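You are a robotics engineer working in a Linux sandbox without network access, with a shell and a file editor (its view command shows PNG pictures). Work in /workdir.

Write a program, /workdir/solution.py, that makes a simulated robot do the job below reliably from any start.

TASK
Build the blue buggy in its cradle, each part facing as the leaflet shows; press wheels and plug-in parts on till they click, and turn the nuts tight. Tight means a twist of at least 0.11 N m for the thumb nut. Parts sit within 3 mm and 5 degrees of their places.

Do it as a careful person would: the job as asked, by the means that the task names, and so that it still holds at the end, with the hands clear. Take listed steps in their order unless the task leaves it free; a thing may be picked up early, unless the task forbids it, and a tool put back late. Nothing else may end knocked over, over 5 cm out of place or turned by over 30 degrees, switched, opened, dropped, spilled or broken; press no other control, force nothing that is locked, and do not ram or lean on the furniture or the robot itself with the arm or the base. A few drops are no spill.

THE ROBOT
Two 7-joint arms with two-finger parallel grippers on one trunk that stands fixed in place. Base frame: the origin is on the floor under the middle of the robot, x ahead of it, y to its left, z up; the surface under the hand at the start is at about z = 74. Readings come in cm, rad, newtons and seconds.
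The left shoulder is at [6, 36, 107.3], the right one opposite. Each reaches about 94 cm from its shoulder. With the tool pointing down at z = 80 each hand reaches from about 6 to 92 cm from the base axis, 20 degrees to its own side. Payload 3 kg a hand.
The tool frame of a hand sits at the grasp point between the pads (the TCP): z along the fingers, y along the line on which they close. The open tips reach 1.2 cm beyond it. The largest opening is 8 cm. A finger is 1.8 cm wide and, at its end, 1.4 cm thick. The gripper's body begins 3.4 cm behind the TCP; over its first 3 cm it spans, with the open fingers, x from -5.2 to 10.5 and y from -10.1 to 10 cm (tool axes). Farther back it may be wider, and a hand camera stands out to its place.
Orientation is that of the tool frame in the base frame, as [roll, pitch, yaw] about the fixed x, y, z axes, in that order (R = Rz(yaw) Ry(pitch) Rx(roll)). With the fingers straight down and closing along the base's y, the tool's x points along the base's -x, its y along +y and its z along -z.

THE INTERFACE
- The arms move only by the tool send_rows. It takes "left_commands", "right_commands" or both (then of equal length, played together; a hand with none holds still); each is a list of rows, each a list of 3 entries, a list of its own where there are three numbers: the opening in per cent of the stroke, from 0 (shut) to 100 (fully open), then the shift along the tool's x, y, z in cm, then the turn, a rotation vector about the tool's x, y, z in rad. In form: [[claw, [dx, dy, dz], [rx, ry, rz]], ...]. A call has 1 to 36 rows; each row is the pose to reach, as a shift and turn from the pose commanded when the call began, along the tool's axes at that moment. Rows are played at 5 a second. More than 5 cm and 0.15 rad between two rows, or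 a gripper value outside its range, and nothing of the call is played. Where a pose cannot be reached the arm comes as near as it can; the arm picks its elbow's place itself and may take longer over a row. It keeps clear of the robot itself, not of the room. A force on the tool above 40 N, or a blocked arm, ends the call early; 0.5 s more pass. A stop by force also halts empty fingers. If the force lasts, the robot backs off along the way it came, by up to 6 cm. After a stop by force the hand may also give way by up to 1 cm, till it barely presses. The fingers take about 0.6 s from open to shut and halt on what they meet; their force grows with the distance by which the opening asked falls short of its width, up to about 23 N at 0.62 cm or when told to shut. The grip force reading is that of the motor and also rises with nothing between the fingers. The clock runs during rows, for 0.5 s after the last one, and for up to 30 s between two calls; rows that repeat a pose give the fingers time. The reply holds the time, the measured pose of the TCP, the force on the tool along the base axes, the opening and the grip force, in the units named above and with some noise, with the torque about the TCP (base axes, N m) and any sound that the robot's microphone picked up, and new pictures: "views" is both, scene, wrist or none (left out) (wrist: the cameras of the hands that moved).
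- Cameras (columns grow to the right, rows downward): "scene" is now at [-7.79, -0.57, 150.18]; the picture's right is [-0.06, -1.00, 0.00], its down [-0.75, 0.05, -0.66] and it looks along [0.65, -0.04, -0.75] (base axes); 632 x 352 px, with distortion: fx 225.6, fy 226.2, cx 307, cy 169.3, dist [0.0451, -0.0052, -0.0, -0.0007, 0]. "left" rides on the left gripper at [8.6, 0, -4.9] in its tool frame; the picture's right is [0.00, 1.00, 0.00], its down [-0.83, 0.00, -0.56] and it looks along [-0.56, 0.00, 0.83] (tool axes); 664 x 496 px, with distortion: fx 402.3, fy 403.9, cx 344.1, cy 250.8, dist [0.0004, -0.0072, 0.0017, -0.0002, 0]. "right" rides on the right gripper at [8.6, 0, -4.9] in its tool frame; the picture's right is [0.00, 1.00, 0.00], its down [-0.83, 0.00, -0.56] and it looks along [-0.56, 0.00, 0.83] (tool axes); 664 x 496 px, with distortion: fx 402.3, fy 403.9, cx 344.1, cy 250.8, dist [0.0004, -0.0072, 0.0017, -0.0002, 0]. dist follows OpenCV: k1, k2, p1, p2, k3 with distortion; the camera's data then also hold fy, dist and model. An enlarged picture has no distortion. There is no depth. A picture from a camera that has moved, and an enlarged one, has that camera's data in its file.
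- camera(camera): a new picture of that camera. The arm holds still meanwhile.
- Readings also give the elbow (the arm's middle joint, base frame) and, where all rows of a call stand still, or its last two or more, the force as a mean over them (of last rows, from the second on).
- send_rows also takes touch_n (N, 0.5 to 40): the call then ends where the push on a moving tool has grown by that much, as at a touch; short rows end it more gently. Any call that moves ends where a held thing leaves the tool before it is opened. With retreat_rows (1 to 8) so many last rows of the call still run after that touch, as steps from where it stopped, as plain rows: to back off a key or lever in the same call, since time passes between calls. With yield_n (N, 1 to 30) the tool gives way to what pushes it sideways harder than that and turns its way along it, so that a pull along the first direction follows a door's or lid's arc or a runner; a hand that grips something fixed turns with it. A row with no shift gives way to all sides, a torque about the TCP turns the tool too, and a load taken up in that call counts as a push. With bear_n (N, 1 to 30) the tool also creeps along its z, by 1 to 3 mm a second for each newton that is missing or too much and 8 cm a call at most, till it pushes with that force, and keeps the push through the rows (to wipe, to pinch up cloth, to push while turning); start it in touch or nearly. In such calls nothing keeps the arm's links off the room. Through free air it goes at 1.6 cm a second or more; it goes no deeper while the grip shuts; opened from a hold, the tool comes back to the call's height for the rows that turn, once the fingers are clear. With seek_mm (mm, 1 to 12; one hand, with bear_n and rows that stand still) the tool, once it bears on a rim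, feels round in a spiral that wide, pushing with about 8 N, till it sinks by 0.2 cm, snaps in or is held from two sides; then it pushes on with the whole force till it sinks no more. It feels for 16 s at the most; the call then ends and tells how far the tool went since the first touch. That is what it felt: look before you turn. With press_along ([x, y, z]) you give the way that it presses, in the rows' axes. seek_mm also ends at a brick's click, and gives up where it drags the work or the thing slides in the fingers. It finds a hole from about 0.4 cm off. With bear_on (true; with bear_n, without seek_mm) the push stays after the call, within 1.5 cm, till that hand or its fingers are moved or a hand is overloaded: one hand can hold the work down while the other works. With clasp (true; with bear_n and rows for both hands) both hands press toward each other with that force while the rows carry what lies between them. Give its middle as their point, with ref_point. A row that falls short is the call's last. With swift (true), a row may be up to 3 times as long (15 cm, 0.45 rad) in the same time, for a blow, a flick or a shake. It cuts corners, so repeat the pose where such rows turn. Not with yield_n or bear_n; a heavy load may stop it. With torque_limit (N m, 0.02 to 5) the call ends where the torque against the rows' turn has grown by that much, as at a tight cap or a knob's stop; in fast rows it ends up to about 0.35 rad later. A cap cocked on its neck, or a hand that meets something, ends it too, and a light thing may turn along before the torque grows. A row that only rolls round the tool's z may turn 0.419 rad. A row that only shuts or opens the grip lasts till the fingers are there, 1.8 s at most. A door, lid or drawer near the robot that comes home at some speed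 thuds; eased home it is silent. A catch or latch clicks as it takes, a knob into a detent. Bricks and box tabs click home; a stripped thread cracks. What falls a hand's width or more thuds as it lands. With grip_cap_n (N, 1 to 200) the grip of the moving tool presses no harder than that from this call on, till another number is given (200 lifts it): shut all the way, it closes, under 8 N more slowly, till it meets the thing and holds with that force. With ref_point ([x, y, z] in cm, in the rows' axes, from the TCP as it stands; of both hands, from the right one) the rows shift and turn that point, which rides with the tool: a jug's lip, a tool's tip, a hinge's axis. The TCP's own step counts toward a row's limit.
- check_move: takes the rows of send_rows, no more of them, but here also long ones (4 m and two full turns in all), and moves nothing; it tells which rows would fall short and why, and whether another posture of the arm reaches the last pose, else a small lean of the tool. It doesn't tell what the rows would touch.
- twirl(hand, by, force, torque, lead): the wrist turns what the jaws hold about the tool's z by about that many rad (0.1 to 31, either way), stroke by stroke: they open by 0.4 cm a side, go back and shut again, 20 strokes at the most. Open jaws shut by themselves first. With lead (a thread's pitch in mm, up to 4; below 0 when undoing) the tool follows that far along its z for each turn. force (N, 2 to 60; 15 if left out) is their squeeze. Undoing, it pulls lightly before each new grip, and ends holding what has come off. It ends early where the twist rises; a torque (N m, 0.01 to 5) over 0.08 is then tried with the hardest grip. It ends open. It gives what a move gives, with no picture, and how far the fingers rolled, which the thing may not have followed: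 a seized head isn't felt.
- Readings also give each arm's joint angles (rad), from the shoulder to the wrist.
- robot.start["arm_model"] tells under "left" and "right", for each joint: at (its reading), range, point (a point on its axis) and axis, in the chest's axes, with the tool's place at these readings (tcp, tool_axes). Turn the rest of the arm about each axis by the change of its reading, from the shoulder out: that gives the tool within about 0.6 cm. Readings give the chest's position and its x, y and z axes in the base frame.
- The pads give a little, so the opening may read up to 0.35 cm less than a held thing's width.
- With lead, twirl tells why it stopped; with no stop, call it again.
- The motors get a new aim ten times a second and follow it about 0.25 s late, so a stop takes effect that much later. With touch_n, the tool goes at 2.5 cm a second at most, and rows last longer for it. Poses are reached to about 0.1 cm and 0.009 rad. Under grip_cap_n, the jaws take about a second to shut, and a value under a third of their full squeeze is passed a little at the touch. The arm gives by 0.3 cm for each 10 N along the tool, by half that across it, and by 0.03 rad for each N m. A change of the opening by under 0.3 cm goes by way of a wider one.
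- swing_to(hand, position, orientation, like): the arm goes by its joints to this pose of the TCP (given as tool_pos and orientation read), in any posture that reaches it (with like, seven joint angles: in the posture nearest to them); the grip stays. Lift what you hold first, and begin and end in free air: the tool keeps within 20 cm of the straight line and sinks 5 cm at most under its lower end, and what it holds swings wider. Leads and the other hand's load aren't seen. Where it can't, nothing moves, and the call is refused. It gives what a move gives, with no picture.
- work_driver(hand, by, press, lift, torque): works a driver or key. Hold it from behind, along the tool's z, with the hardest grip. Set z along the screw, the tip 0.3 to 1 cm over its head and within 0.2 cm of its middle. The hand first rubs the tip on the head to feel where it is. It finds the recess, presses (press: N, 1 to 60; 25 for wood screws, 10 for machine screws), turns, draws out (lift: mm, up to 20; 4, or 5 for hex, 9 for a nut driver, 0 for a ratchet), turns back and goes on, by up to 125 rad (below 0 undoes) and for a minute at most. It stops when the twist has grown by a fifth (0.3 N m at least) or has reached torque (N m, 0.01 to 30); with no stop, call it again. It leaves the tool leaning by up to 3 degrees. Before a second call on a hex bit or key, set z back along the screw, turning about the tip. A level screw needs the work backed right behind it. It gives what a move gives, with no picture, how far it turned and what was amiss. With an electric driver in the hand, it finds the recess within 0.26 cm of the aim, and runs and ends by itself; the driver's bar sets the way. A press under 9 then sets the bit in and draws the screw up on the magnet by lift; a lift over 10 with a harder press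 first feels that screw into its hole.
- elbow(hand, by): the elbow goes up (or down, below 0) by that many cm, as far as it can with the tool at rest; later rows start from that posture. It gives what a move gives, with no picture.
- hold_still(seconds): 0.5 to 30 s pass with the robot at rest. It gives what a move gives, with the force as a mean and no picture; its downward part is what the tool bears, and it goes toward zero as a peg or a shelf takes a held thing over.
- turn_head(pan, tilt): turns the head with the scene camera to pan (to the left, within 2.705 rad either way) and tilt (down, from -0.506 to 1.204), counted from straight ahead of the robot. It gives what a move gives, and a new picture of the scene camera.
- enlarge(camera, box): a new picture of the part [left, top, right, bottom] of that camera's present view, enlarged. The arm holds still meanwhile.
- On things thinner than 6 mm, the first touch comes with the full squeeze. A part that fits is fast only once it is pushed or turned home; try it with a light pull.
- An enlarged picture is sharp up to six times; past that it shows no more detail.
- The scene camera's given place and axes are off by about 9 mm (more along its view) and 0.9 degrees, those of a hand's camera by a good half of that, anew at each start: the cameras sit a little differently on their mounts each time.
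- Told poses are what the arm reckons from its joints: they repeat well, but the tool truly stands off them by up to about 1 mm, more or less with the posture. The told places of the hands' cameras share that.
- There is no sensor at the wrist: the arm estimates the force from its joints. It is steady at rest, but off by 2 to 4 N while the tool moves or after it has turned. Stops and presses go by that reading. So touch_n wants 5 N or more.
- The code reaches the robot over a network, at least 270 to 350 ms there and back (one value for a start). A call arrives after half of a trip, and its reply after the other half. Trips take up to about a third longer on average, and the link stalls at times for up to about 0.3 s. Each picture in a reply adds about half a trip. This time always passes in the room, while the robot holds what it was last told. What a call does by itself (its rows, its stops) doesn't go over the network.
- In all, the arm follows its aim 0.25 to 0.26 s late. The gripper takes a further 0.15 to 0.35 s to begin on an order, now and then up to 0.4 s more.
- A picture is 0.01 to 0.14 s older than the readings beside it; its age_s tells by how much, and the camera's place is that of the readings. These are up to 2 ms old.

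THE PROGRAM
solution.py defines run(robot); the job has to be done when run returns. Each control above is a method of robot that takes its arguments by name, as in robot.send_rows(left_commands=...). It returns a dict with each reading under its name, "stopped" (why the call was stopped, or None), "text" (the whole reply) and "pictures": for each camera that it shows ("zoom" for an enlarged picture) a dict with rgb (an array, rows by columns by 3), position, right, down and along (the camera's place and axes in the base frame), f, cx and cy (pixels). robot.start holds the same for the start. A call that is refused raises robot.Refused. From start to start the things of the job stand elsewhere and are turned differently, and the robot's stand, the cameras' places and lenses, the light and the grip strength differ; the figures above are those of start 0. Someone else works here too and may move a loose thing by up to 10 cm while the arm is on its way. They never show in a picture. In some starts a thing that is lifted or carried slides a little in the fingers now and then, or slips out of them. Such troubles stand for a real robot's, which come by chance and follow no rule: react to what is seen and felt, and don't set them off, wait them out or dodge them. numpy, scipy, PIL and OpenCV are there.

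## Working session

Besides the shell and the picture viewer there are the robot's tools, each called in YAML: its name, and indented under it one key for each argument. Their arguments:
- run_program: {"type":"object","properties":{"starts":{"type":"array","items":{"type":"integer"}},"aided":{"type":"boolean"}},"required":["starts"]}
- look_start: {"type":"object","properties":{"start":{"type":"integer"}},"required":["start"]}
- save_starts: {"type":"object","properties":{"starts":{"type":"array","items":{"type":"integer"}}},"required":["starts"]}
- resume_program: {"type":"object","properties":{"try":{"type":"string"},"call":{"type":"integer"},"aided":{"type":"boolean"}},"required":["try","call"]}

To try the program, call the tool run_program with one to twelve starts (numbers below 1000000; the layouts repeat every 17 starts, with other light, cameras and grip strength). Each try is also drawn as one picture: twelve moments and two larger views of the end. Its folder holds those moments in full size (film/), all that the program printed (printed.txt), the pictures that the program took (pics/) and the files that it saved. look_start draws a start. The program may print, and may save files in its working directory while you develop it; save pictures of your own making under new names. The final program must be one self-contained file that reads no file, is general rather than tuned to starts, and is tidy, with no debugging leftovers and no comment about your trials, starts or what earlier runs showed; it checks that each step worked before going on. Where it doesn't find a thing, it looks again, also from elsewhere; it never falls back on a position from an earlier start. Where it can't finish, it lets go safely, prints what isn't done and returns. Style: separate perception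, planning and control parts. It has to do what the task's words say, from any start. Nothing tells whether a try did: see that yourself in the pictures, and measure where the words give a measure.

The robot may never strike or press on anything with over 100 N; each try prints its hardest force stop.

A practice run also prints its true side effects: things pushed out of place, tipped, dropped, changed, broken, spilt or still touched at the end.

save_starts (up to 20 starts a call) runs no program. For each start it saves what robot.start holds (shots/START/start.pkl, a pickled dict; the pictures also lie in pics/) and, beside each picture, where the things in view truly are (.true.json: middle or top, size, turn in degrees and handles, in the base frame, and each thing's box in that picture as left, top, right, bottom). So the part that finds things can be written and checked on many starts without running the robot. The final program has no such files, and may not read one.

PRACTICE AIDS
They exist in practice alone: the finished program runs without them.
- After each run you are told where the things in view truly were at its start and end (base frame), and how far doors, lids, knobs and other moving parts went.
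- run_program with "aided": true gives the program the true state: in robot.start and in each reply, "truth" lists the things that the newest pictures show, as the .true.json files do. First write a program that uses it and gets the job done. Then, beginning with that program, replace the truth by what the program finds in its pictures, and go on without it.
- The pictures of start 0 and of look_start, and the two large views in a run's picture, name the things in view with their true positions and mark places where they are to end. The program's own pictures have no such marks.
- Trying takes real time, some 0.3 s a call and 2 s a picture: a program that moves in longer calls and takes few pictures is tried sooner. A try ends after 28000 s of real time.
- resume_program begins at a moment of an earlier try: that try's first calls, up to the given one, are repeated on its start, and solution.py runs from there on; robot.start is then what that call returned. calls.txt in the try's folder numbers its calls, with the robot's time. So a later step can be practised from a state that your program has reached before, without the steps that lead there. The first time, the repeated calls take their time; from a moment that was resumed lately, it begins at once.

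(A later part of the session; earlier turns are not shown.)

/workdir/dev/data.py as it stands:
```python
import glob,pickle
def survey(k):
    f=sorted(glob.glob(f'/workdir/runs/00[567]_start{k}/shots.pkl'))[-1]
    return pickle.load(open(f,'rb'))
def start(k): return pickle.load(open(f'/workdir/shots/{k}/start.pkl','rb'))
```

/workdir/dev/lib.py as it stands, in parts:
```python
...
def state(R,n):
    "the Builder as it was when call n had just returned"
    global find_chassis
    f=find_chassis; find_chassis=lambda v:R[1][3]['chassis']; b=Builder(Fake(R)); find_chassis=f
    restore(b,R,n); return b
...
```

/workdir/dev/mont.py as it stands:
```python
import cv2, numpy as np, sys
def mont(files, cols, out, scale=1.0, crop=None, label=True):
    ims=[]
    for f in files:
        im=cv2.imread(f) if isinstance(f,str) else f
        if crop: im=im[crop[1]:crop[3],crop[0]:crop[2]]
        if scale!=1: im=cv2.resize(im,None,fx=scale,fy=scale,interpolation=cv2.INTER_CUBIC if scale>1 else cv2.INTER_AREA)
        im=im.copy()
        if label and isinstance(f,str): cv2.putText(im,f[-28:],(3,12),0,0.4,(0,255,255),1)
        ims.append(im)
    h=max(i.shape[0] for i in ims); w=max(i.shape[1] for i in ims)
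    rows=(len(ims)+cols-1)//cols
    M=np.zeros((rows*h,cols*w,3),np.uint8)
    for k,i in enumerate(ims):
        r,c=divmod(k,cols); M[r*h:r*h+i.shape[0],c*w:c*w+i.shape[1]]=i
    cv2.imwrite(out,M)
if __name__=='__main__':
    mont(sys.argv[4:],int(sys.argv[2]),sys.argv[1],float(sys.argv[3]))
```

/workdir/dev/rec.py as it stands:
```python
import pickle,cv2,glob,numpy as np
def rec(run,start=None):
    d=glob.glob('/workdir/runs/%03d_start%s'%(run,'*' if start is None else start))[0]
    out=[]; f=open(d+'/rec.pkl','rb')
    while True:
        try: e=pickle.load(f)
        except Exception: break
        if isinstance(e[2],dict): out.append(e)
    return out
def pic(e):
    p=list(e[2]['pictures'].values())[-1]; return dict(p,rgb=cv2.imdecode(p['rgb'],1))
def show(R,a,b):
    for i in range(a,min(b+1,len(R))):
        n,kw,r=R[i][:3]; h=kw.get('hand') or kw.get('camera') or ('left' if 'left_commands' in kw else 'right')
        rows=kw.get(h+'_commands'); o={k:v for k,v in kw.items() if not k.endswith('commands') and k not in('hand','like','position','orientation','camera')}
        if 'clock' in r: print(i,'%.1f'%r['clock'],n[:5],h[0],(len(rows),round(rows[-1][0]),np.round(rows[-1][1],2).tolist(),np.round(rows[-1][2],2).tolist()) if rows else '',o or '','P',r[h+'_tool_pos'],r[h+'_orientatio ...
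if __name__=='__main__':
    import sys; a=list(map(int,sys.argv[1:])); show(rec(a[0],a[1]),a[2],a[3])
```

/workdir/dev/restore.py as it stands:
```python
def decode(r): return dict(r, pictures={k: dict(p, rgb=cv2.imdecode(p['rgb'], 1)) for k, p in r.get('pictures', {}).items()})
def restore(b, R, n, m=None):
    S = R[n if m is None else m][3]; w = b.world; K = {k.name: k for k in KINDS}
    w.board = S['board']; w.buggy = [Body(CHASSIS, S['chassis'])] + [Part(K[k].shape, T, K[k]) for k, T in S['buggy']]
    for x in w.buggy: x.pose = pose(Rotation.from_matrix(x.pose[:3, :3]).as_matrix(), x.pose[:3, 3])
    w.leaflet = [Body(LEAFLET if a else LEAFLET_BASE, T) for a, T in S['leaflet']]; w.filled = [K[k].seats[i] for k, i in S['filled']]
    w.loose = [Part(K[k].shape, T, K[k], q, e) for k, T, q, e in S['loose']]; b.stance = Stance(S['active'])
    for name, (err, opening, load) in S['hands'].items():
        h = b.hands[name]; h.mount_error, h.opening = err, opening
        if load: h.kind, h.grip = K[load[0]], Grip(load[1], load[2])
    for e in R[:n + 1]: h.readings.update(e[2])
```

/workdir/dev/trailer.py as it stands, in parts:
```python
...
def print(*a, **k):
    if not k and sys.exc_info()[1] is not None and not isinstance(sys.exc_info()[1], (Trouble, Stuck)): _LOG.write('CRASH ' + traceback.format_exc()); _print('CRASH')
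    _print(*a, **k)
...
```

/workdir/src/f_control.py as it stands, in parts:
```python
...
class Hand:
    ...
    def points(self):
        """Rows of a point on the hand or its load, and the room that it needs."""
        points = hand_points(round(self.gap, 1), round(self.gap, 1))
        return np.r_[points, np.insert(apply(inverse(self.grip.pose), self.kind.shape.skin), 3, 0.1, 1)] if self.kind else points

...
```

```bash
cd /workdir; cat src/e_planning.py
```

```text
@functools.cache
def hand_points(least, most):
    """Rows of a point on the hand and the room it needs, with the fingers sweeping between two gaps."""
    rows = [np.c_[PALM.skin, np.full(len(PALM.skin), 0.45)]]
    for z, side in itertools.product(np.linspace(1.2, -3.4, 12), SIDES):
        x, y = np.meshgrid(np.linspace(-0.9, 0.9, 6), np.linspace(least / 2, most / 2 + finger_thickness(z), 6))
        rim = (z > 1) | (np.abs(x) == x.max()) | (y == y.min()) | (y == y.max())
        rows.append(np.c_[x[rim], side * y[rim], np.tile([z, 0.1], (rim.sum(), 1))])
    return np.vstack(rows)


def room(tool, points, bodies, limits=(-1, 4)):
    """The least distance from points on the hand to the bodies, in multiples of what they need, within limits."""
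    least, needs, points = limits[1], points[:, 3], tool[:3, :3] @ points[:, :3].T + tool[:3, 3:]
    poses = np.array([body.pose for body in bodies])
    corners = poses[:, :3, :3] @ [body.shape.corners.T for body in bodies] + poses[:, :3, 3:]
    gaps = np.maximum(corners.min(2) - points.max(1), points.min(1) - corners.max(2)).max(1)
    for k in np.flatnonzero(gaps < least * needs.max()):
        shape, local = bodies[k].shape, poses[k, :3, :3].T @ (points - poses[k, :3, 3:])
        near = np.maximum(shape.low[:, None] - local, local - shape.high[:, None]).max(0) < least * needs
        if near.any():
            least = min(least, (shape.distance(local.T[near]) / needs[near]).min())
            if least < limits[0]:
                return limits[0]
    return least


@dataclass(eq=False)
class Grip:
    """A tool pose in a part's axes."""
    pose: np.ndarray
    width: float
    cost: float = 0.0


@functools.cache
def grips(kind):
    """All the ways to hold a part, but for those that its symmetry gives."""
    found, part = [], [Body(kind.shape, np.eye(4))]
    for pinch, side in itertools.product(kind.pinches, SIDES if len(kind.twins) == 1 else [1]):
        closing, approach = side * pinch.axis, Y if pinch.axis[2] else -Z
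        square = pose(np.c_[np.cross(closing, approach), closing, approach], pinch.centre)
        pads = [np.array(list(itertools.product(np.linspace(-0.75, 0.75, 11), [s * pinch.width / 2], np.linspace(-0.9, 1.05, 14))))
                for s in SIDES]
        for step in range(32):
            anchors = [(0, bite, pinch.bites[0] - bite) for bite in pinch.bites]
            anchors += [(0.55 * s, 0.33, 0.5) for s in SIDES if step % 8 in (2, 3, 4, 5, 6)]
            for aside, bite, cost in anchors:
                T = square @ turn(Y * step * np.pi / 16) @ shift((aside, 0, bite - 1.2))
                if (room(T, hand_points(pinch.width + 0.3, pinch.width + 0.7), part) >= 1
                        and all(np.sum(kind.shape.distance(apply(T, pad)) < 0.08) > 1 for pad in pads)):
                    found.append(Grip(T, pinch.width, pinch.cost + cost))
    return found


def pinch_at(skin, x, tip):
    """The bounds in y at which pads at x, with their tips at that z, meet these points, and how askew they meet them."""
    inner, outer = (skin[(np.abs(skin[:, 0] - x) < 0.9 + margin) & (skin[:, 2] < tip + margin)] for margin in (-0.25, 0.15))
    bounds = outer[:, 1].min(), outer[:, 1].max()
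    first, second = (inner[np.abs(inner[:, 1] - bound) < 0.04, ::2] for bound in bounds)
    return bounds, np.linalg.norm(first[:, None] - second, axis=2).min(initial=np.inf) / max(np.ptp(bounds), 0.1)


def makeshift_grips(part):
    """Holds from above at any edge or corner of a part, good enough to lift it out of a tight place."""
    found, axes = [], np.concatenate((part.pose @ part.kind.twins)[:, :3, :3], 1).T
    axes = unit(np.unique(np.r_[axes, -axes].round(3), axis=0))
    closings = [(axis, 0) for axis in axes if abs(axis[2]) < 0.3]
    closings += [(axis, 1) for axis in ROUND[:, :3, 0] if np.max(axes @ axis) < np.cos(8 * DEG)]
    for (closing, cost), lean in itertools.product(closings, np.radians(range(-45, 50, 15))):
        approach = unit(closing[2] * closing - Z)
        frame = pose(np.c_[np.cross(closing, approach), closing, approach], part.middle) @ turn(lean * Y)
        skin = apply(inverse(frame), part.skin)
        for x, bite in itertools.product(np.linspace(skin[:, 0].min() - 0.3, skin[:, 0].max() + 0.3, 9), (1.4, 0.95, 0.6, 0.35)):
            tip = skin[np.abs(skin[:, 0] - x) < 0.9, 2].min() + bite
            bounds, askew = pinch_at(skin, x, tip)
            if askew < 0.4 and 0.6 < np.ptp(bounds) < 7:
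                tool = frame @ shift((x, np.mean(bounds), tip - 1.2))
                found.append(Grip(inverse(part.pose) @ tool, round(np.ptp(bounds), 1),
                                  cost + 0.3 * abs(x) + 0.3 / bite + 3 * (askew > 0.15)))
    return found


@dataclass(eq=False)
class Stance:
    """A hand at a tool pose, the arm's posture there, and how far the fingers open. It is false if there is none."""
    hand: str = None
    tool: np.ndarray = None
    joints: np.ndarray = None
    cost: float = np.inf
    grip: Grip = None
    opening: float = 8.0

    def __bool__(self):
        return bool(np.isfinite(self.cost))


class Access:
    """The ways in which one hand can take or leave a part at any one of several poses."""

    TAKING, LEAVING = (1.4, 0.7), (0.9, 0.45)

    def __init__(self, planner, hand, poses, holds, obstacles, costs=0.0, part=None, seat=None, sideways=0 * Z):
        self.planner, self.hand, self.holds, self.obstacles, self.part, self.seat = planner, hand, holds, obstacles, part, seat
        self.plays, self.sideways = self.TAKING if part else self.LEAVING, sideways
        self.tools = np.asarray(poses)[None] @ np.array([grip.pose for grip in holds])[:, None]
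        lean = np.arccos(np.clip(-self.tools[..., 2, 2], -1, 1))
        level, low_camera = np.abs(self.tools[..., 2, 1]) < 0.65, np.maximum(0, -self.tools[..., 2, 0])
        self.costs = np.where((lean < 72 * DEG) & level, lean ** 2 + low_camera ** 2 + costs, np.inf)
        self.bounds = self.costs.min(1)
        self.joints, self.unsolved = np.zeros((*self.costs.shape, 7)), np.isfinite(self.costs)
        self.best = functools.cache(self.choose)

    def solve(self, index):
        """Works out the arm's postures for one of the grips, and for its neighbours in the same go."""
        rows, columns = np.nonzero(self.unsolved)
        batch = np.argsort(np.abs(rows - index))[:120]
        batch = rows[batch], columns[batch]
        self.joints[batch], strain = self.planner.postures(self.hand, self.tools[batch])
        lifts = self.planner.linkages[self.hand].descend(shift(6 * Z) @ self.tools[batch], self.joints[batch], quick=True)[1]
        self.costs[batch] += strain + np.where(lifts, 0, 1.5 if self.part else np.inf)
        self.unsolved[batch] = False

    def choose(self, index):
        """The best stance for one of the grips."""
        if self.unsolved[index].any():
            self.solve(index)
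        grip, tools, costs, best = self.holds[index], self.tools[index], self.costs[index], Stance()
        for k in np.argsort(costs):
            for rank, play in enumerate(self.plays):
                if costs[k] + 0.4 * rank < best.cost - 0.05:
                    opening = min(8, grip.width + play)
                    free = self.free_way(tools[k], hand_points(grip.width + 0.1, opening))
                    cost = costs[k] + 0.4 * rank + 0.12 * (4 - free) ** 2
                    if free > 1 and cost < best.cost and self.planner.eased(self.hand, above(tools[k], 7), self.joints[index, k]):
                        best = Stance(self.hand, tools[k], self.joints[index, k], cost, grip, opening)
        return best

    def free_way(self, tool, points):
        """The least room that the hand has at a pose and on its way out and up from there."""
        free, out = 4, shift(self.sideways) @ tool
        for T in [tool] + [above(out, height) for height in (0, 2, 5) if height or self.sideways.any()]:
            if free > 1:
                free = room(T, points, self.obstacles, (1, free))
        return free


def above(tool, distance):
    """The pose that far up from a tool pose, going square to the line on which the fingers close."""
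    return shift(distance * unit(Z - tool[2, 1] * tool[:3, 1])) @ tool


@dataclass
class Move:
    """A part's way from where it lies to a seat, or to a free spot if there is no seat."""
    part: Part = None
    take: Stance = None
    leave: Stance = None
    seat: np.ndarray = None
    cost: float = np.inf
    give: Stance = None
    receive: Stance = None

    def __bool__(self):
        return self.part is not None

    def dearer(self, extra):
        return replace(self, cost=self.cost + extra)


class Planner:
    """Chooses grips, postures, viewpoints and routes."""

    # The straight stretch over which two hands come together and part again.
    RUN_UP = 11.0
    # A move that costs less than this is taken without a search for other kinds of move.
    EASY = 6.0

    def __init__(self, start, world):
        self.linkages = {hand: Linkage(start, hand) for hand in HANDS}
        self.world, self.tried, self.rests = world, [], {}
        self.rests = {hand: self.resting(hand) for hand in HANDS}

    def obstacles(self, without=None):
        return [Body(SURROUNDS, self.world.board)] + self.world.bodies(without)

    def limb_room(self, hand, joints):
        """For rows of joint angles, how far the middle of the arm stays from tall things."""
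        limbs = self.linkages[hand].limbs(joints)
        tall = [Body(TRUNK, np.eye(4)), Body(SURROUNDS, self.world.board), *self.world.leaflet]
        tall += [Body(HAND_BOUNDS, rest.tool) for rest in self.rests.values() if rest.hand != hand]
        return np.min([body.distance(limbs.reshape(-1, 3)).reshape(limbs.shape[:2]) for body in tall], (0, 2))

    def postures(self, hand, tools):
        """Joint angles for tool poses, with costs that grow near walls and near poses that were tried before."""
        joints, costs = self.linkages[hand].solve(tools)
        free = self.limb_room(hand, joints)
        costs += np.where(free < 8, np.inf, 0.2 * np.maximum(0, 12 - free))
        costs += 0.03 * np.maximum(0, -HANDS[hand] * tools[:, 1, 3] - 8)
        repeats = sum(np.exp(-np.sum(((tools - tried.tool) * [2, 2, 2, 0.4]) ** 2, (-2, -1)))
                      for tried in self.tried if tried.hand == hand)
        return joints, costs + np.where(repeats > 2.6, np.inf, 2 * repeats)

    def takings(self, parts, makeshift=False):
        holds = [makeshift_grips(part) if makeshift else grips(part.kind) for part in parts]
        return [Access(self, hand, part.pose @ part.kind.twins[:1 if makeshift else None], some, self.obstacles(part), part=part)
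                for part, some in zip(parts, holds) if some for hand in HANDS]

    def hold_on(self, part):
        """The easiest stance in which a hand holds a part where it is."""
        stances = [take.best(k) for take in self.takings([part]) for k in np.argsort(take.bounds)[:40]]
        return min(stances, key=lambda stance: stance.cost + stance.grip.cost if stance else np.inf)

    def seating(self, hand, kind, seat, without):
        access = Access(self, hand, self.world.chassis @ seat @ kind.twins, grips(kind), self.obstacles(without),
                        seat=seat, sideways=self.world.outward(kind, seat) * [1.5, 1.5, 0])
        if kind.joint == 'screws':
            askew = [grip.pose[2, 2] > -np.cos(8 * DEG) for grip in grips(kind)]
            access.costs[askew] = access.bounds[askew] = np.inf
        return access

    def setting_down(self, hand, kind, holds=None, without=None, turned=np.eye(4), side=None, lift=0):
        """Access to the freest spot on one side of the board, for a part that is to stand there, upright or turned."""
        spot, poses, costs = self.world.free_spot(kind.shape.radius, side or HANDS[hand], without) + lift * Z, [], []
        tilts = [0 * X] + [22.5 * DEG * axis for axis in (X, -X, Y, -Y) if kind.squat]
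        others = [body for body in self.world.buggy + self.world.loose if body is not without]
        for tilt, spin in itertools.product(tilts, spins(12)):
            T = spin @ turn(tilt) @ turned @ shift(-kind.shape.middle)
            poses.append(shift(spot - Z * apply(T, kind.shape.skin)[:, 2].min()) @ T)
            crowding = 2 - room(poses[-1], np.insert(kind.shape.skin, 3, 0.3, 1), others, (-1, 2))
            costs.append(2 * np.linalg.norm(tilt) + crowding ** 2)
        return Access(self, hand, poses, holds or grips(kind), self.obstacles(without), costs)

    def way_down(self, hand, load, grip):
        """A stance in which a hand gets rid of its load: upright if it can, and from as low as it can."""
        hanging = replace(load, pose=pose((OVER @ inverse(grip.pose))[:3, :3]))
        turns = np.eye(4), lying(hanging), lying(load), hanging.pose
        for lift, turned in itertools.product((0, 0.5, 1.2, 2.5), turns):
            stances = (self.setting_down(hand, load.kind, [grip], None, turned, side, lift).best(0) for side in SIDES)
            if stance := cheapest(stances):
                return stance
        return Stance()

    def carry(self, takes, leaves, active=None):
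        """The best move in which one hand takes a part and leaves it."""
        queue, best = [], Move()
        for take, leave in itertools.product(takes, leaves):
            if take.hand == leave.hand:
                extras = np.array([grip.cost + 0.15 * (take.hand != active) for grip in take.holds])
                bounds = take.bounds + leave.bounds + extras
                queue += [(bounds[k], extras[k], k, take, leave) for k in np.flatnonzero(np.isfinite(bounds))]
        for bound, extra, k, take, leave in sorted(queue, key=lambda entry: entry[0]):
            if bound > 0.7 * best.cost - 0.2:
                break
            quicker, slower = sorted((leave, take), key=lambda access: access.costs.size)
            cost = extra + quicker.best(k).cost
            if cost + slower.bounds[k] < best.cost and cost + slower.best(k).cost < best.cost:
                best = Move(take.part, take.best(k), leave.best(k), leave.seat, cost + slower.best(k).cost)
        return best

    def to_free_spot(self, takes, turned, side=None):
        """The best move by one of these ways of taking a part to a free spot, where it is left as turned(part) says."""
        return cheapest([Move()] + [
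            self.carry([take], [self.setting_down(take.hand, take.part.kind, take.holds, take.part, turned(take.part), side)])
            for take in takes])

    def shifting(self, takes, turned, side=None):
        """Like to_free_spot, where the point is that the part gets to another place."""
        moves = filter(None, (self.to_free_spot([take], turned, side) for take in takes))
        return cheapest([Move()] + [move.dearer(7 * (apart(move.take.tool, move.leave.tool)[0] < 6)) for move in moves])

    def out_of_the_way(self, parts):
        """A move that brings one of these parts to a free spot, by whatever grip."""
        move = self.shifting(self.takings(parts), lying)
        if move.cost < self.EASY + 2:
            return move
        takes = self.takings(parts, makeshift=True)
        return cheapest([move, self.shifting(takes, lying)]) or self.shifting(takes, lambda part: pose(part.pose[:3, :3]))

    def from_hand_to_hand(self, takes, leaves):
        """A move in which one hand takes a part and the other leaves it."""
        for take, leave in itertools.product(takes, leaves):
            if take.hand == leave.hand:
                continue
            firsts = [stance for stance in map(take.best, range(len(take.holds))) if stance.cost < 4]
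            seconds = [stance for stance in map(leave.best, range(len(leave.holds) * bool(firsts))) if stance.cost < 4]
            twins = take.part.kind.twins
            pairs = [(a.cost + a.grip.cost + b.cost + b.grip.cost + 4 * facing[2, 2], a, b, facing)
                     for a, b in itertools.product(firsts, seconds)
                     for facing in inverse(a.grip.pose) @ twins[::max(1, len(twins) // 8)] @ b.grip.pose if facing[2, 2] < 0.05]
            for cost, a, b, facing in sorted(pairs, key=lambda pair: pair[0])[:8000]:
                giving = [Body(fingers(a.grip.width), np.eye(4)), Body(fingers(a.grip.width + 1), np.eye(4)), Body(PALM, np.eye(4))]
                points = hand_points(b.grip.width, b.grip.width + 1.2)
                if all(room(facing @ shift(-back * Z), points, giving, (1.5, 2)) > 1.5 for back in (0, 2, 5)):
                    give, receive = self.meeting(a, b, facing)
                    if give:
                        return Move(take.part, a, b, leave.seat, cost, give, receive)
        return Move()

    def meeting(self, take, leave, facing):
        """Stances in mid air at which the taker stands to the giver as facing says."""
        side, giver, taker = HANDS[take.hand], self.linkages[take.hand], self.linkages[leave.hand]
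        place = shift((min(48, self.world.board[0, 3] + 3), 0, TABLE_HEIGHT + 31))
        tools = np.concatenate([place @ turn(-side * heading * Z) @ turn((np.pi / 2 + dip) * Y) @ spins(16)
                                for heading in np.radians([25, 50, 70, 90]) for dip in np.radians([4, 22, 45])])
        (first, a), (second, b) = self.postures(take.hand, tools), self.postures(leave.hand, tools @ facing)
        back = shift(-self.RUN_UP * Z)
        parting = giver.descend(tools @ back, first, quick=True)[1] & taker.descend(tools @ facing @ back, second, quick=True)[1]
        limbs = giver.limbs(first)[:, None] - taker.limbs(second)[:, :, None]
        costs = (a + b + np.where(parting, 0, np.inf) + 0.3 * np.maximum(0, 22 - np.linalg.norm(limbs, axis=-1).min((1, 2)))
                 + 5 * np.maximum(0, (tools @ facing)[:, :3, 2] * [-1, -side, 1]).sum(1)
                 + tools[:, 2, 1] ** 4 + (tools @ facing)[:, 2, 1] ** 4)
        k = costs.argmin()
        return (Stance(take.hand, tools[k], first[k], costs[k], take.grip, take.grip.width + 1),
                Stance(leave.hand, tools[k] @ facing, second[k], costs[k], leave.grip, min(8, leave.grip.width + 1.2)))

    def stopover(self, part, turned, side, leaves):
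        """What it would cost to stand a part on one side of the board, and to seat it from there."""
        kind = part.kind
        there = Part(kind.shape, shift(self.world.free_spot(kind.shape.radius, side) - Z * kind.shape.low[2]) @ turned, kind)
        crowding = self.setting_down(None, kind, None, part, turned, side).bounds.min()
        return self.carry(self.takings([there]), leaves).cost + crowding + 0.03 * np.linalg.norm(part.middle - there.middle)

    def onward(self, parts, seats, active=None):
        """The simplest move that brings one of these like parts to one of the seats, or nearer to that."""
        kind, takes = parts[0].kind, self.takings(parts)
        leaves = [self.seating(hand, kind, seat, parts[0] if len(parts) == 1 else None) for seat in seats for hand in HANDS]
        direct = self.carry(takes, leaves, active)
        if direct.cost < self.EASY:
            return direct
        upright = kind.standing(seats[0])
        costs = {side: self.stopover(parts[0], upright, side, leaves) for side in SIDES}
        side = min(costs, key=costs.get)
        if costs[side] >= direct.cost - 2:
            return direct
        best = cheapest([direct, self.to_free_spot(takes, lambda part: upright, side)])
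        if best.cost > self.EASY:
            spots = [self.setting_down(hand, kind, turned=upright) for hand in HANDS]
            best = cheapest([best, self.from_hand_to_hand(takes, leaves + spots)])
        if best.cost > self.EASY:
            best = cheapest([best, self.shifting(takes, lying, side).dearer(3)])
        return best

    def supposing(self, **changes):
        """A planner for a world that differs from the known one."""
        planner = copy.copy(self)
        planner.world = copy.copy(self.world)
        vars(planner.world).update(changes)
        return planner

    def clearing(self, parts, seats):
        """A move that takes away a loose part which keeps the hands from these parts or from their seats."""
        move = self.supposing(loose=[]).onward(parts[:1], seats) or self.supposing(loose=[]).out_of_the_way(parts[:1])
        stances = [stance for stance in (move.take, move.leave) if stance]
        in_the_way = [part for part in self.world.loose if part is not move.part and any(
            room(stance.tool, hand_points(stance.grip.width, stance.opening), [part]) < 2 for stance in stances)]
        return self.supposing(reserved=[Body(PALM, stance.tool) for stance in stances]).out_of_the_way(in_the_way)

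    def next_move(self, parts, seats, active=None):
        """What to do next for one kind of part. What is in the way or about to fall comes first."""
        kind = parts[0].kind
        urgent = self.world.perched() + self.world.hindrances(kind, seats)
        parts = [part for part in parts if part in urgent][:1] or parts
        return (self.out_of_the_way([part for part in urgent if part.kind is not kind]) or self.onward(parts, seats, active)
                or cheapest([self.clearing(parts, seats), self.out_of_the_way(parts).dearer(1 + len(self.tried))]))

    def viewpoint(self, hand, target, heading, elevation, distance, leeway=1.0):
        """A stance from which the hand's camera looks at a point about as asked, and sees it."""
        tools, costs = [], []
        for aside, up, back in itertools.product(np.arange(-6, 6) * 30 * DEG, (0, 12 * DEG, -10 * DEG), (0, 6)):
            aim = turn((heading + aside) * Z) @ turn((np.pi / 2 + elevation + up) * Y) @ turn(np.pi / 2 * Z)
            tools.append(shift(target) @ aim @ shift(-(distance + back) * Z) @ inverse(CAMERA_MOUNT))
            costs.append((aside / leeway) ** 2 + 2 * abs(up) + back / 15)
        tools = np.array(tools)
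        joints, strain = self.postures(hand, tools)
        others = [body for body in self.world.bodies() if body.distance(target[None])[0] > 0.4]
        sight = unit((tools @ CAMERA_MOUNT)[:, :3, 3] - target)
        costs = strain + costs + 2 * (first_hits(others, target, sight)[0] < distance)
        for k in np.argsort(costs)[:np.isfinite(costs).sum()]:
            if room(tools[k], hand_points(8, 8) + [0, 0, 0, 2.5], self.obstacles()) >= 1:
                return Stance(hand, tools[k], joints[k], costs[k])
        return Stance()

    def resting(self, hand):
        """A stance out of the other arm's way."""
        tools = np.array([shift((31, y * HANDS[hand], TABLE_HEIGHT + 44)) @ turn(np.pi * Y) for y in (47, 43, 39, 35, 31)])
        joints, costs = self.postures(hand, tools)
        free = Body(SURROUNDS, self.world.board).distance(tools[:, :3, 3])
        k = np.argmin(costs + 0.3 * np.arange(len(tools)) + np.maximum(0, 17 - free))
        return Stance(hand, tools[k], joints[k], costs[k])

    def aloft(self, tool, points):
        """The tool pose, raised if need be till these points on the hand are well over the parts and the buggy."""
        points = apply(tool, points[:, :3])
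        top = max(body.corners[:, 2].max() for body in self.world.buggy + self.world.loose)
        over_buggy = np.abs(points[:, :2] - self.world.chassis[:2, 3]).max(1) < 11
        return shift(Z * np.max(np.where(over_buggy, top + 2.5, self.world.board[2, 3] + 3.3) - points[:, 2], initial=0)) @ tool

    def eased(self, hand, tool, joints):
        """A stance at a tool pose, near the given posture. It leans away from the shoulder if the folded arm needs that."""
        linkage = self.linkages[hand]
        axis = unit(np.cross(Z, tool[:3, 3] - linkage.points[0]))
        tools = stirred(tool, 0 * Z, np.outer(np.radians(range(0, 40, 6)), np.r_[0, 0, 0, axis]))
        joints, reached = linkage.descend(tools, np.tile(joints, (len(tools), 1)), quick=True)
        k = reached.argmax()
        return Stance(hand, tools[k], joints[k], 0 if reached[k] else np.inf)

    def swings(self, hand, start, goal, points, obstacles):
        """Postures along the direct swing to a goal, or None if these points on the hand or the arm would not pass."""
        path = np.linspace(start, goal, 5 + 2 * int(np.abs(goal - start) @ [4, 4, 3, 3, 2, 2, 1.5]))
        tools, limb_room = self.linkages[hand].forward(path)[0], self.limb_room(hand, path)
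        if limb_room.min() < min(7, limb_room[0] - 0.5, limb_room[-1] - 0.5):
            return None
        wide = points + [0, 0, 0, 1.7]
        least = min(1, *(room(tool, wide, obstacles) - 0.15 for tool in tools[[0, -1]]))
        if any(room(tool, wide, obstacles, (-1, 1)) < least for tool in tools[1:-1]):
            return None

        def legs(first, last):
            tips = tools[first:last + 1, :3, 3]
            line = np.linspace(tips[0], tips[-1], len(tips))
            if np.abs(tips - line).max() < 12 and tips[:, 2].min() > line[:, 2].min() - 3.5:
                return [path[last]]
            return legs(first, (first + last) // 2) + legs((first + last) // 2, last)

        return legs(0, len(path) - 1)

    def route(self, hand, start, goal, points, others):
        """Postures by which an arm swings to a goal, by way of higher or nearer poses if need be, or None."""
        linkage, obstacles = self.linkages[hand], self.obstacles() + others
        if direct := self.swings(hand, start, goal, points, obstacles):
            return direct
        guesses = np.linspace(start, goal, 3)[[1, 0, 2]]
        ends = linkage.forward(guesses)[0]
        ends[0, :3, 3] = ends[1:, :3, 3].mean(0)
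        hub = np.array([38, 15 * HANDS[hand], TABLE_HEIGHT + 32])
        detours = [shift(offset) @ tool for tool in ends
                   for offset in (6 * Z, (-12, 0, 4), (-8, 8, 4), (-8, -8, 4), *np.outer((0.3, 0.6, 1), hub - tool[:3, 3]))]
        vias, reached = linkage.descend(np.array(detours), np.repeat(guesses, len(detours) // 3, 0))
        lifted = linkage.descend(shift(15 * Z) @ ends[1:2], start[None], quick=True)[0]
        unvisited, routes = dict(enumerate([*vias[reached], *lifted])), [[start]]
        for route in routes:
            for key, via in list(unvisited.items()):
                if there := self.swings(hand, route[-1], via, points, obstacles):
                    if onward := self.swings(hand, unvisited.pop(key), goal, points, obstacles):
                        return route[1:] + there + onward
                    routes.append(route + there)
        return None


def cheapest(options):
    return min(options, key=lambda option: option.cost)


def lying(part):
    """The turn of a part as it would lie flat, the same way up as now."""
    twin = max(part.kind.twins, key=lambda twin: np.abs((part.pose @ twin)[2, :3]).max())
    return pose(levelled(part.shape, part.pose @ twin)[:3, :3]) @ twin.T
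```

```bash
cd /workdir; python dev/rec.py 43 206 283 323 | cut -c1-260; cat runs/043_start206/printed.txt | tail -30; cat dev/lib.py | head -70
```

```text
283 811.8 send_ l (6, 34, [0.01, -0.0, -5.0], [-0.0, -0.0, 0.0])  P [37.2, 2.66, 89.33] [-3.14, -0.002, 2.316] F [1.9, -0.2, -0.9] T -0.19 g 2.74 0.0 
285 819.8 swing l   P [30.98, 47.02, 118.06] [3.14, 0.002, 3.14] F [1.4, 0.5, 0.1] T -0.18 g 2.74 0.0 
286 822.1 swing r   P [45.56, -17.72, 114.26] [3.107, 0.068, -2.073] F [0.2, -1.0, -1.3] T -0.05 g 2.65 0.1 
287 824.9 swing r   P [32.74, 16.85, 100.83] [-3.141, 0.133, -1.051] F [1.8, -3.1, -0.3] T -0.18 g 2.65 0.1 
288 827.5 send_ r (1, 100, [0.0, 0.0, 0.0], [0.0, 0.0, 0.0])  P [32.65, 16.87, 100.82] [-3.14, 0.134, -1.05] F [2.5, -3.7, -0.3] T -0.03 g 8.0 0.0 
290 830.8 swing r   P [40.56, 30.31, 100.74] [-3.14, 0.136, 0.0] F [1.7, -3.3, -0.8] T -0.32 g 8.0 0.0 
292 834.5 swing r   P [26.93, 18.97, 96.33] [3.141, 0.139, -1.394] F [1.2, -1.1, -0.9] T -0.15 g 8.0 0.1 
294 837.0 swing r   P [29.73, 22.0, 92.78] [3.14, 0.101, -1.046] F [0.4, -3.7, -2.3] T -0.32 g 8.0 0.1 
296 840.2 swing r   P [32.95, 30.29, 86.89] [3.141, 0.279, 0.0] F [2.3, -2.8, -1.4] T -0.25 g 8.0 0.1 
298 848.5 swing r   P [52.62, -11.91, 114.23] [3.035, 0.08, -1.538] F [1.4, -1.6, -0.1] T -0.14 g 8.0 0.0 
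299 851.0 swing r   P [30.99, -42.94, 117.97] [3.138, 0.0, 3.136] F [0.1, 0.9, 1.8] T 0.06 g 8.0 0.1 
300 854.0 swing l   P [52.84, 37.95, 99.93] [3.046, 0.665, 2.426] F [0.4, 0.0, 0.2] T -0.1 g 2.74 0.1 
301 856.9 swing l   P [24.74, 30.54, 83.19] [-2.96, -0.059, 2.247] F [0.5, 0.3, -0.1] T -0.16 g 2.74 0.1 
302 858.0 send_ l (1, 34, [-0.16, 0.49, 2.53], [-0.06, -0.08, 0.02])  P [24.78, 30.53, 80.57] [-3.014, 0.026, 2.245] F [-0.5, -0.7, -0.8] T -0.14 g 2.74 0.1 
304 861.7 send_ l (8, 34, [0.04, 0.68, 4.91], [-0.13, -0.17, 0.02]) {'touch_n': 8} P [24.89, 30.55, 75.63] [3.138, 0.194, 2.225] F [1.5, 0.9, 1.8] T 0.05 g 2.74 0.0 
305 863.2 send_ l (1, 0, [0.0, 0.0, 0.0], [0.0, 0.0, 0.0]) {'grip_cap_n': 200} P [24.9, 30.55, 75.63] [3.138, 0.192, 2.225] F [0.9, 0.0, 1.2] T 0.04 g 1.77 37.7 
306 865.7 send_ l (5, 0, [-1.48, 0.02, -7.6], [0.06, 0.08, -0.01])  P [24.84, 30.56, 81.6] [-3.084, 0.112, 2.236] F [1.5, 0.2, -1.3] T 0.06 g 1.77 37.5 
307 867.0 send_ l (3, 0, [-0.2, -0.0, -1.76], [0.0, -0.0, -0.0])  P [24.83, 30.54, 81.59] [-3.084, 0.112, 2.236] F [1.3, 0.1, -0.7] T 0.06 g 1.77 37.8 
308 868.2 send_ l (3, 0, [-0.2, -0.0, -1.77], [0.0, -0.0, -0.0])  P [24.83, 30.54, 81.59] [-3.084, 0.112, 2.236] F [1.2, 0.0, -0.9] T 0.05 g 1.77 38.1 
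309 869.5 send_ l (3, 0, [-0.2, -0.0, -1.77], [0.0, -0.0, -0.0])  P [24.83, 30.54, 81.59] [-3.084, 0.112, 2.236] F [1.0, 0.0, -0.8] T 0.05 g 1.77 38.0 
310 870.7 send_ l (3, 0, [-0.2, -0.0, -1.77], [0.0, -0.0, -0.0])  P [24.83, 30.54, 81.59] [-3.084, 0.112, 2.236] F [1.0, -0.2, -0.7] T 0.06 g 1.77 38.0 
311 871.9 send_ l (3, 0, [-0.2, -0.0, -1.77], [0.0, -0.0, -0.0])  P [24.83, 30.54, 81.59] [-3.084, 0.112, 2.236] F [0.8, -0.1, -0.8] T 0.06 g 1.77 38.1 
312 873.1 send_ l (3, 0, [-0.2, -0.0, -1.77], [0.0, -0.0, -0.0])  P [24.83, 30.54, 81.59] [-3.084, 0.112, 2.236] F [0.7, -0.3, -0.7] T 0.08 g 1.77 38.1 
313 874.4 send_ l (3, 0, [-0.2, -0.0, -1.77], [0.0, -0.0, -0.0])  P [24.84, 30.54, 81.59] [-3.084, 0.112, 2.236] F [0.6, -0.2, -0.7] T 0.07 g 1.77 38.1 
314 875.7 send_ l (3, 0, [-0.2, -0.0, -1.77], [0.0, -0.0, -0.0])  P [24.83, 30.54, 81.59] [-3.084, 0.112, 2.236] F [0.7, -0.4, -0.5] T 0.08 g 1.76 38.2 
315 876.9 send_ l (3, 0, [-0.2, -0.0, -1.77], [0.0, -0.0, -0.0])  P [24.83, 30.54, 81.59] [-3.084, 0.112, 2.236] F [0.9, -0.2, -0.7] T 0.06 g 1.76 38.3 
316 878.1 send_ l (3, 0, [-0.2, -0.0, -1.77], [0.0, -0.0, -0.0])  P [24.83, 30.54, 81.59] [-3.084, 0.112, 2.236] F [0.7, -0.4, -0.4] T 0.05 g 1.76 37.8 
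317 879.4 send_ l (3, 0, [-0.2, -0.0, -1.77], [0.0, -0.0, -0.0])  P [24.83, 30.54, 81.59] [-3.084, 0.112, 2.236] F [0.7, -0.6, -0.4] T 0.05 g 1.76 37.9 
318 880.6 send_ l (3, 0, [-0.2, -0.0, -1.77], [0.0, -0.0, -0.0])  P [24.83, 30.54, 81.59] [-3.084, 0.112, 2.236] F [0.8, -0.4, -0.4] T 0.05 g 1.76 38.1 
319 881.8 send_ l (3, 0, [-0.2, -0.0, -1.77], [0.0, -0.0, -0.0])  P [24.83, 30.54, 81.59] [-3.084, 0.112, 2.236] F [1.0, -0.2, -0.5] T 0.05 g 1.76 38.5 
320 883.1 send_ l (3, 0, [-0.2, -0.0, -1.77], [0.0, -0.0, -0.0])  P [24.83, 30.54, 81.59] [-3.084, 0.112, 2.236] F [0.8, -0.2, -0.3] T 0.05 g 1.76 37.7 
321 884.3 send_ l (3, 0, [-0.2, -0.0, -1.77], [0.0, -0.0, -0.0])  P [24.84, 30.54, 81.59] [-3.084, 0.112, 2.236] F [0.6, -0.1, -0.4] T 0.06 g 1.76 38.2 
322 885.5 send_ l (3, 0, [-0.2, -0.0, -1.77], [0.0, -0.0, -0.0])  P [24.83, 30.54, 81.59] [-3.084, 0.112, 2.236] F [0.6, 0.0, -0.3] T 0.06 g 1.76 38.0 
Setback: the spacer slipped in the fingers.
Setback: the left arm has no free way.
Setback: the left hand fell 1.8 cm short (None).
Setback: the left hand fell 1.8 cm short (None).
Setback: the left hand fell 1.8 cm short (None).
Setback: the left hand fell 1.8 cm short (None).
Setback: the left hand fell 1.8 cm short (None).
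Setback: the left hand fell 1.8 cm short (None).
Setback: the left hand fell 1.8 cm short (None).
Setback: the left hand fell 1.8 cm short (None).
Setback: the left hand fell 1.8 cm short (None).
Setback: the left hand fell 1.8 cm short (None).
Setback: the left hand fell 1.8 cm short (None).
Setback: the left hand fell 1.8 cm short (None).
Setback: the left hand fell 1.8 cm short (None).
Setback: the left hand fell 1.8 cm short (None).
Setback: the left hand fell 1.8 cm short (None).
Setback: the left hand fell 1.8 cm short (None).
Stopped: the nut takes too many tries.
Stopped: the left hand fell 1.8 cm short (None).
Not fitted: 1 x nut, 2 x wheel, 1 x computer, 1 x driver, 1 x sensor, 2 x strip.
import sys,pickle,time,os,glob
os.environ['OMP_NUM_THREADS']=os.environ['OPENBLAS_NUM_THREADS']='1'
sys.path.insert(0,'/workdir/dev')
for f in sorted(glob.glob('/workdir/src/*.py')): exec(compile(open(f).read(),f,'exec'))
from mont import mont
from data import survey as survey_data, start as start_data
np.set_printoptions(suppress=True,precision=2,linewidth=200); cv2.setNumThreads(1)
K={k.name:k for k in KINDS}
def rpy(T): return Rotation.from_matrix(T[:3,:3]).as_euler('xyz',degrees=True).round(1)
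def mkview(p,err=np.eye(4)): return View(p,err,[Body(fingers(round(p['gap'],1)),p['tool'])] if 'tool' in p else [])
def draw(v,bodies,others=(),scale=1,crop=None,gamma=0.7,size=None):
    im=(255*(v.rgb[:,:,::-1]/255.)**gamma).astype(np.uint8); off=np.zeros(2)
    if size:
        c=v.project(bodies[0].middle); r=v.focal/v.local(bodies[0].middle)[2]*(bodies[0].shape.radius+(crop or 0.5)); scale=size/2/r; off=c-r
        im=cv2.warpAffine(im,np.array([[scale,0,-off[0]*scale],[0,scale,-off[1]*scale]]),(size,size),flags=cv2.INTER_CUBIC)
    else: im=cv2.warpAffine(im,np.array([[scale,0,0],[0,scale,0.]]),(int(im.shape[1]*scale),int(im.shape[0]*scale)),flags=cv2.INTER_CUBIC)
    for b in bodies:
        for p in (v.project(outline(b,v,[o for o in [*bodies,*others] if o is not b])[0])-off)*scale: cv2.circle(im,tuple((p*16).round().astype(int)),10,(255,0,255),-1,cv2.LINE_AA,4)
    return np.ascontiguousarray(im[::-1,::-1])
def paint_stats(pairs):
    "pairs: (view, bodies)"
    D={}
    for v,bodies in pairs:
        v.tints=None; v.expect(bodies)
        g=np.stack(np.meshgrid(np.arange(0,v.size[0],2),np.arange(0,v.size[1],2)),-1); rays=unit(np.insert((g-v.centre)/v.focal,2,1,-1))@v.pose[:3,:3].T
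        d,p=first_hits(bodies,v.eye,rays.reshape(-1,3)); p[first_hits(v.hand,v.eye,rays.reshape(-1,3))[0]<d]=-1; p=p.reshape(g.shape[:2])
        for i,n in enumerate(PAINT_NAMES):
            m=cv2.erode(np.uint8(p==i),None)>0; t=v.tints[::2,::2][m]
            if len(t): D.setdefault(n,[]).append(t[np.random.randint(len(t),size=min(len(t),150))])
    for n in D:
        t=np.array([k[i] for k,i in zip(TINT_TICKS,np.unravel_index(np.concatenate(D[n]),[len(k) for k in TINT_TICKS]))]).T; t+=(np.random.rand(*t.shape)-.5)*[.1,.02,.02]
        m=np.median(t,0); h=unit(m[1:]+0.01); q=lambda x:np.percentile(x,[3,16,50,84,97]).round(3)
        print(f'{n:7s}',len(t),'L',q(t[:,0]),'ab %.3f %.3f'%tuple(m[1:]),'rad',q((t[:,1:]-m[1:])@h)*100,'tan',q((t[:,1:]-m[1:])@[h[1],-h[0]])*100)
NAMES={'drive motor':'motor','buggy battery':'battery','deck spacer':'spacer','upper deck':'deck','drive wheel':'wheel','thumb nut':'nut','computer board':'computer','driver board':'driver','range finder':'sensor','light bar':'strip'}
def truths(shots):
    T={}
    for p in shots:
        for t in p.get('read',{}).get('truth',[]): T[(t['name'],tuple(np.round(t['centre'],0)))]=t
    return [dict(t,kind=NAMES[t['name']]) for t in T.values()]
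def versus(part,T):
    c=[t for t in T if t['kind']==part.kind.name]; tilt=np.arccos(np.clip(part.pose[2,2],-1,1))/DEG
    s='%-8s %s tilt %3.0f yaw %4.0f q %.2f (%.2f %.2f)'%(part.kind.name,part.middle.round(1),tilt,rpy(part.pose)[2],part.quality,*getattr(part,'why',(0,0)))
    if not c: return s,0,0
    t=min(c,key=lambda t:np.linalg.norm(t['centre']-part.middle)); d=np.linalg.norm(t['centre']-part.middle); tt=t.get('tilt',0)
    z=part.skin[:,2]; dz=np.abs([z.min(),z.max()]-np.array(t['foot_top_z'])).max() if 'foot_top_z' in t else 0
    return s+' | d %.2f dz %.2f tilt %s'%(d,dz,tt),d,dz
from rec import rec,pic,show
exec(open('/workdir/dev/restore.py').read())
class Fake:
    class Refused(Exception): pass
    def __init__(s,R): s.start=decode(R[0][2])
def state(R,n):
    "the Builder as it was when call n had just returned"
    global find_chassis
    f=find_chassis; find_chassis=lambda v:R[1][3]['chassis']; b=Builder(Fake(R)); find_chassis=f
    restore(b,R,n); return b
def view(b,R,n):
    h=b.hands[R[n][1]['camera']]; return View(pic(R[n]),h.mount_error,[state(R,n).hands[h.name].bodies()[0]])
def truth(R,n,name): return [(np.round(t['centre'],1).tolist(),t.get('yaw'),t.get('tilt')) for t in R[n][2].get('truth',[]) if NAMES.get(t['name'])==name]
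```

```bash
cd /workdir; cat > /tmp/a.py <<'E'
exec(open('/workdir/dev/lib.py').read())
R=rec(43,206)
for n in (301,302,304,306,307):
    print(n,R[n][2]['left_joint angles'],R[n][2]['left_elbow'])
print(R[306][2]['text'][:900]); print(R[307][2]['text'][:600])
b=state(R,306)
L=b.hands['left'].linkage
print(L.lowest,L.highest)
print(R[306][1])
for n in (0,283,284): print(n, R[n][2]['left_joint angles'],R[n][2]['right_joint angles'], R[n][2]['left_tool_pos'],R[n][2]['right_tool_pos'])
print(R[0][2]['chest position'],R[0][2]['chest axes'], L.points[0])
E
python /tmp/a.py; cat dev/t27.py
```

```text
301 [-0.897, 0.372, 1.222, 2.747, 2.625, -0.471, -3.218] [20.81, 42.22, 135.71]
302 [-0.768, 0.318, 1.114, 2.815, 2.52, -0.281, -3.103] [20.7, 39.9, 136.19]
304 [0.278, 0.243, 0.084, 2.896, 2.684, 0.18, -3.243] [20.81, 31.1, 135.99]
306 [-1.079, 0.209, 1.435, 2.889, 2.581, -0.187, -3.156] [16.8, 38.9, 137.99]
307 [-1.075, 0.209, 1.433, 2.889, 2.581, -0.187, -3.156] [16.8, 38.9, 137.99]
clock: 865.7
left_tool_pos: [24.84, 30.56, 81.6]
left_orientation: [-3.084, 0.112, 2.236]
left_force: [1.5, 0.2, -1.3]
left_wrist_torque: [-0.07, 0.12, 0.06]
left_finger_gap: 1.77
left_grasp_force: 37.5
left_joint angles: [-1.079, 0.209, 1.435, 2.889, 2.581, -0.187, -3.156]
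left_elbow: [16.8, 38.9, 137.99]
left hand out of reach, approached as far as the arm can: row 5 (row 5: the arm would meet the robot's body; short by 1.7 cm and 0.0 rad)
right_tool_pos: [31.04, -42.92, 117.98]
right_orientation: [3.14, -0.002, 3.14]
right_force: [-0.2, 0.6, 1.0]
right_wrist_torque: [-0.05, -0.1, -0.11]
right_finger_gap: 8.0
right_grasp_force: 0.0
right_joint angles: [-0.278, -0.972, 0.005, 2.581, 0.005, 1.536, -0.274]
right_elbow: [-14.6, -30.09, 131.89]
left joints allow a turn about the tool's z of: [0.0, -5.585]
chest position: [0.0, -0.02, 107.29]
chest axes: [[1.0, 0.0, 0.0], [0.0, 1.0, 0.0001],
clock: 867.0
left_tool_pos: [24.83, 30.54, 81.59]
left_orientation: [-3.084, 0.112, 2.236]
left_force: [1.3, 0.1, -0.7]
left_wrist_torque: [-0.04, 0.12, 0.06]
left_finger_gap: 1.77
left_grasp_force: 37.8
left_joint angles: [-1.075, 0.209, 1.433, 2.889, 2.581, -0.187, -3.156]
left_elbow: [16.8, 38.9, 137.99]
left hand out of reach, approached as far as the arm can: row 1 (row 1: the arm would meet the robot's body; short by 0.9 cm and 0.0 rad)
right_tool_pos: [31.03, -42.91, 117.98]
right_orientation: [3.14, -0.002, 3.14]
right_force: [-0.5, 1.1, 1.3]
right_wrist_torque: [-0.04, -0.11, 0.06]
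ri
[-2.76 -1.63 -2.76  0.2  -2.76 -0.48 -3.55] [2.76 1.63 2.76 2.94 2.76 3.02 1.98]
{'left_commands': [[0.0, [-0.15901975922619846, 2.3684757858670005e-15, -0.8180202690757076], [0.02035225349453028, 0.028096101714953945, -0.0038554539634201527]], [0.0, [-0.3180395184523969, 4.736951571734001e-15, -1.6360405381514151], [0.04070450698906056, 0.05619220342990789, -0.007710907926840305]], [0.0, [-0.47705927767859535, 7.105427357601002e-15, -2.4540608072271226], [0.061056760483590836, 0.08428830514486184, -0.011566361890260458]], [0.0, [-0.9769626186963616, 0.009238814022751285, -5.02563472685253], [0.061056760483590836, 0.08428830514486184, -0.011566361890260458]], [0.0, [-1.4768659597141278, 0.018477628045495464, -7.597208646477938], [0.061056760483590836, 0.08428830514486184, -0.011566361890260458]]]}
0 [-0.14, -0.66, 0.038, 2.712, 0.028, 1.089, -0.12] [0.569, -0.281, 0.145, 2.281, 0.044, 1.138, 0.689] [39.64, 39.32, 106.14] [40.7, -5.21, 110.61]
283 [0.834, 0.047, -0.016, 2.543, 0.005, 0.552, -0.01] [-0.265, -0.974, -0.003, 2.581, -0.005, 1.534, -0.271] [37.2, 2.66, 89.33] [31.02, -43.02, 118.02]
exec(open('/workdir/dev/lib.py').read())
for f in sorted(glob.glob('/workdir/runs/%s*/route*.pkl'%sys.argv[1])):
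    run,k=map(int,f.split('/')[3].split('_start')); R=rec(run,k); n,S,(h,q0,q1,pts)=pickle.load(open(f,'rb'))
    R[n]=(*R[n][:3],S); b=state(R,n); pl=b.planner; L=pl.linkages[h]; oth=b.other(b.hands[h]).bodies()
    t=time.time(); r=pl.route(h,q0,q1,pts,oth)
    path=np.linspace(q0,q1,9); T=L.forward(path)[0]
    print(run,k,n,h,r and len(r),'%.1fs'%(time.time()-t))
    if not r: print('  ',q0,q1,T[0,:3,3],T[-1,:3,3],'\n   free',np.array([room(t,pts+[0,0,0,1.2],pl.obstacles()+oth) for t in T]).round(1),'limb',pl.limb_room(h,path).round(),'dev',np.abs(T[:,:3,3]-np.linspace(T[0,:3,3],T[-1,:3,3],9)).max(0),'z',T[:,2,3].round())Traceback (most recent call last):
  File "/tmp/a.py", line 10, in <module>
    for n in (0,283,284): print(n, R[n][2]['left_joint angles'],R[n][2]['right_joint angles'], R[n][2]['left_tool_pos'],R[n][2]['right_tool_pos'])
                                   ~~~~~~~^^^^^^^^^^^^^^^^^^^^^
KeyError: 'left_joint angles'
```

```bash
cd /workdir; python dev/t27.py 043; grep -n "TRUNK\|SURROUNDS\|HAND_BOUNDS" -A3 src/b_kit.py | head -40; python dev/rec.py 43 223 434 446 | cut -c1-300
```

```text
26:SURROUNDS = Shape([block(90, (65, 90), 90, 'wood'), block(90, (-90, -63), (-9, 28), 'wood')])
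27-BOARD = Shape(
28-    [block((-15, 17), 34, (BOARD_LEVEL - 0.02, BOARD_LEVEL), 'mat'),
29-     block((-15, 17), 34, (TABLE_LEVEL, BOARD_LEVEL - 0.02), 'wood', outlined=False)], 1.5)
--
188:TRUNK = Shape([rod(0, 0, (0, 160), 10.5, 'white')])
189:HAND_BOUNDS = Shape([block((-7, 10.5), 10, (-35, 1.2), 'white')])
190-CAMERA_MOUNT = shift((8.6, 0, -4.9)) @ turn(-34.2 * DEG * Y) @ turn(90 * DEG * Z)
435 1196.5 send_ l (3, 76, [0.27, 0.0, -1.46], [-0.0, 0.0, 0.0])  P [42.9, 1.82, 90.68] [3.133, -0.182, 1.55] F [-2.3, 0.8, -0.2] T -0.12 g 6.04 0.0 
436 1205.5 swing l   P [27.66, 41.94, 83.12] [3.141, -0.59, 2.597] F [-2.0, -0.1, -2.7] T -0.37 g 6.04 0.0 
437 1207.0 send_ l (1, 88, [-1.45, -0.03, 2.15], [0.0, 0.0, -0.0])  P [27.58, 41.85, 80.54] [-3.142, -0.59, 2.595] F [-2.2, -0.5, -2.9] T -0.21 g 7.05 0.0 
439 1211.0 send_ l (9, 88, [-2.8, 0.09, 4.16], [0.0, 0.0, -0.0]) {'touch_n': 8} P [27.67, 41.94, 75.56] [-3.142, -0.592, 2.604] F [-0.9, -0.5, 1.5] T -0.12 g 7.05 0.1 stopped in row 9 (left hand): the force on the tool passed i
440 1213.0 send_ l (1, 0, [0.0, 0.0, 0.0], [0.0, 0.0, 0.0]) {'grip_cap_n': 200} P [27.64, 41.95, 75.55] [-3.142, -0.592, 2.604] F [-1.6, 0.5, -0.6] T -0.1 g 5.51 34.4 
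441 1214.9 send_ l (5, 0, [4.28, 0.0, -6.37], [-0.0, -0.0, 0.0])  P [27.67, 41.95, 83.12] [-3.14, -0.592, 2.604] F [-0.2, -1.1, -2.7] T -0.04 g 5.51 33.6 
442 1217.5 swing l   P [50.77, 22.69, 87.54] [3.142, -0.592, 3.121] F [-0.3, 0.0, 0.1] T -0.2 g 5.51 34.1 
443 1219.2 send_ l (4, 0, [-4.27, 0.01, 6.41], [-0.0, -0.0, -0.0])  P [50.75, 22.72, 79.82] [3.14, -0.587, 3.12] F [-0.1, -1.6, -1.4] T -0.2 g 5.51 34.0 
445 1222.5 send_ l (9, 0, [-1.4, -0.02, 2.12], [0.0, 0.0, -0.0]) {'touch_n': 9} P [50.72, 22.73, 77.33] [3.14, -0.587, 3.12] F [0.6, -0.2, 0.4] T 0.07 g 5.51 33.9 
446 1224.2 send_ l (1, 81, [0.0, 0.0, 0.0], [0.0, 0.0, 0.0])  P [50.73, 22.73, 77.35] [3.14, -0.587, 3.129] F [-0.5, 0.7, 0.3] T -0.05 g 6.51 0.1 
```

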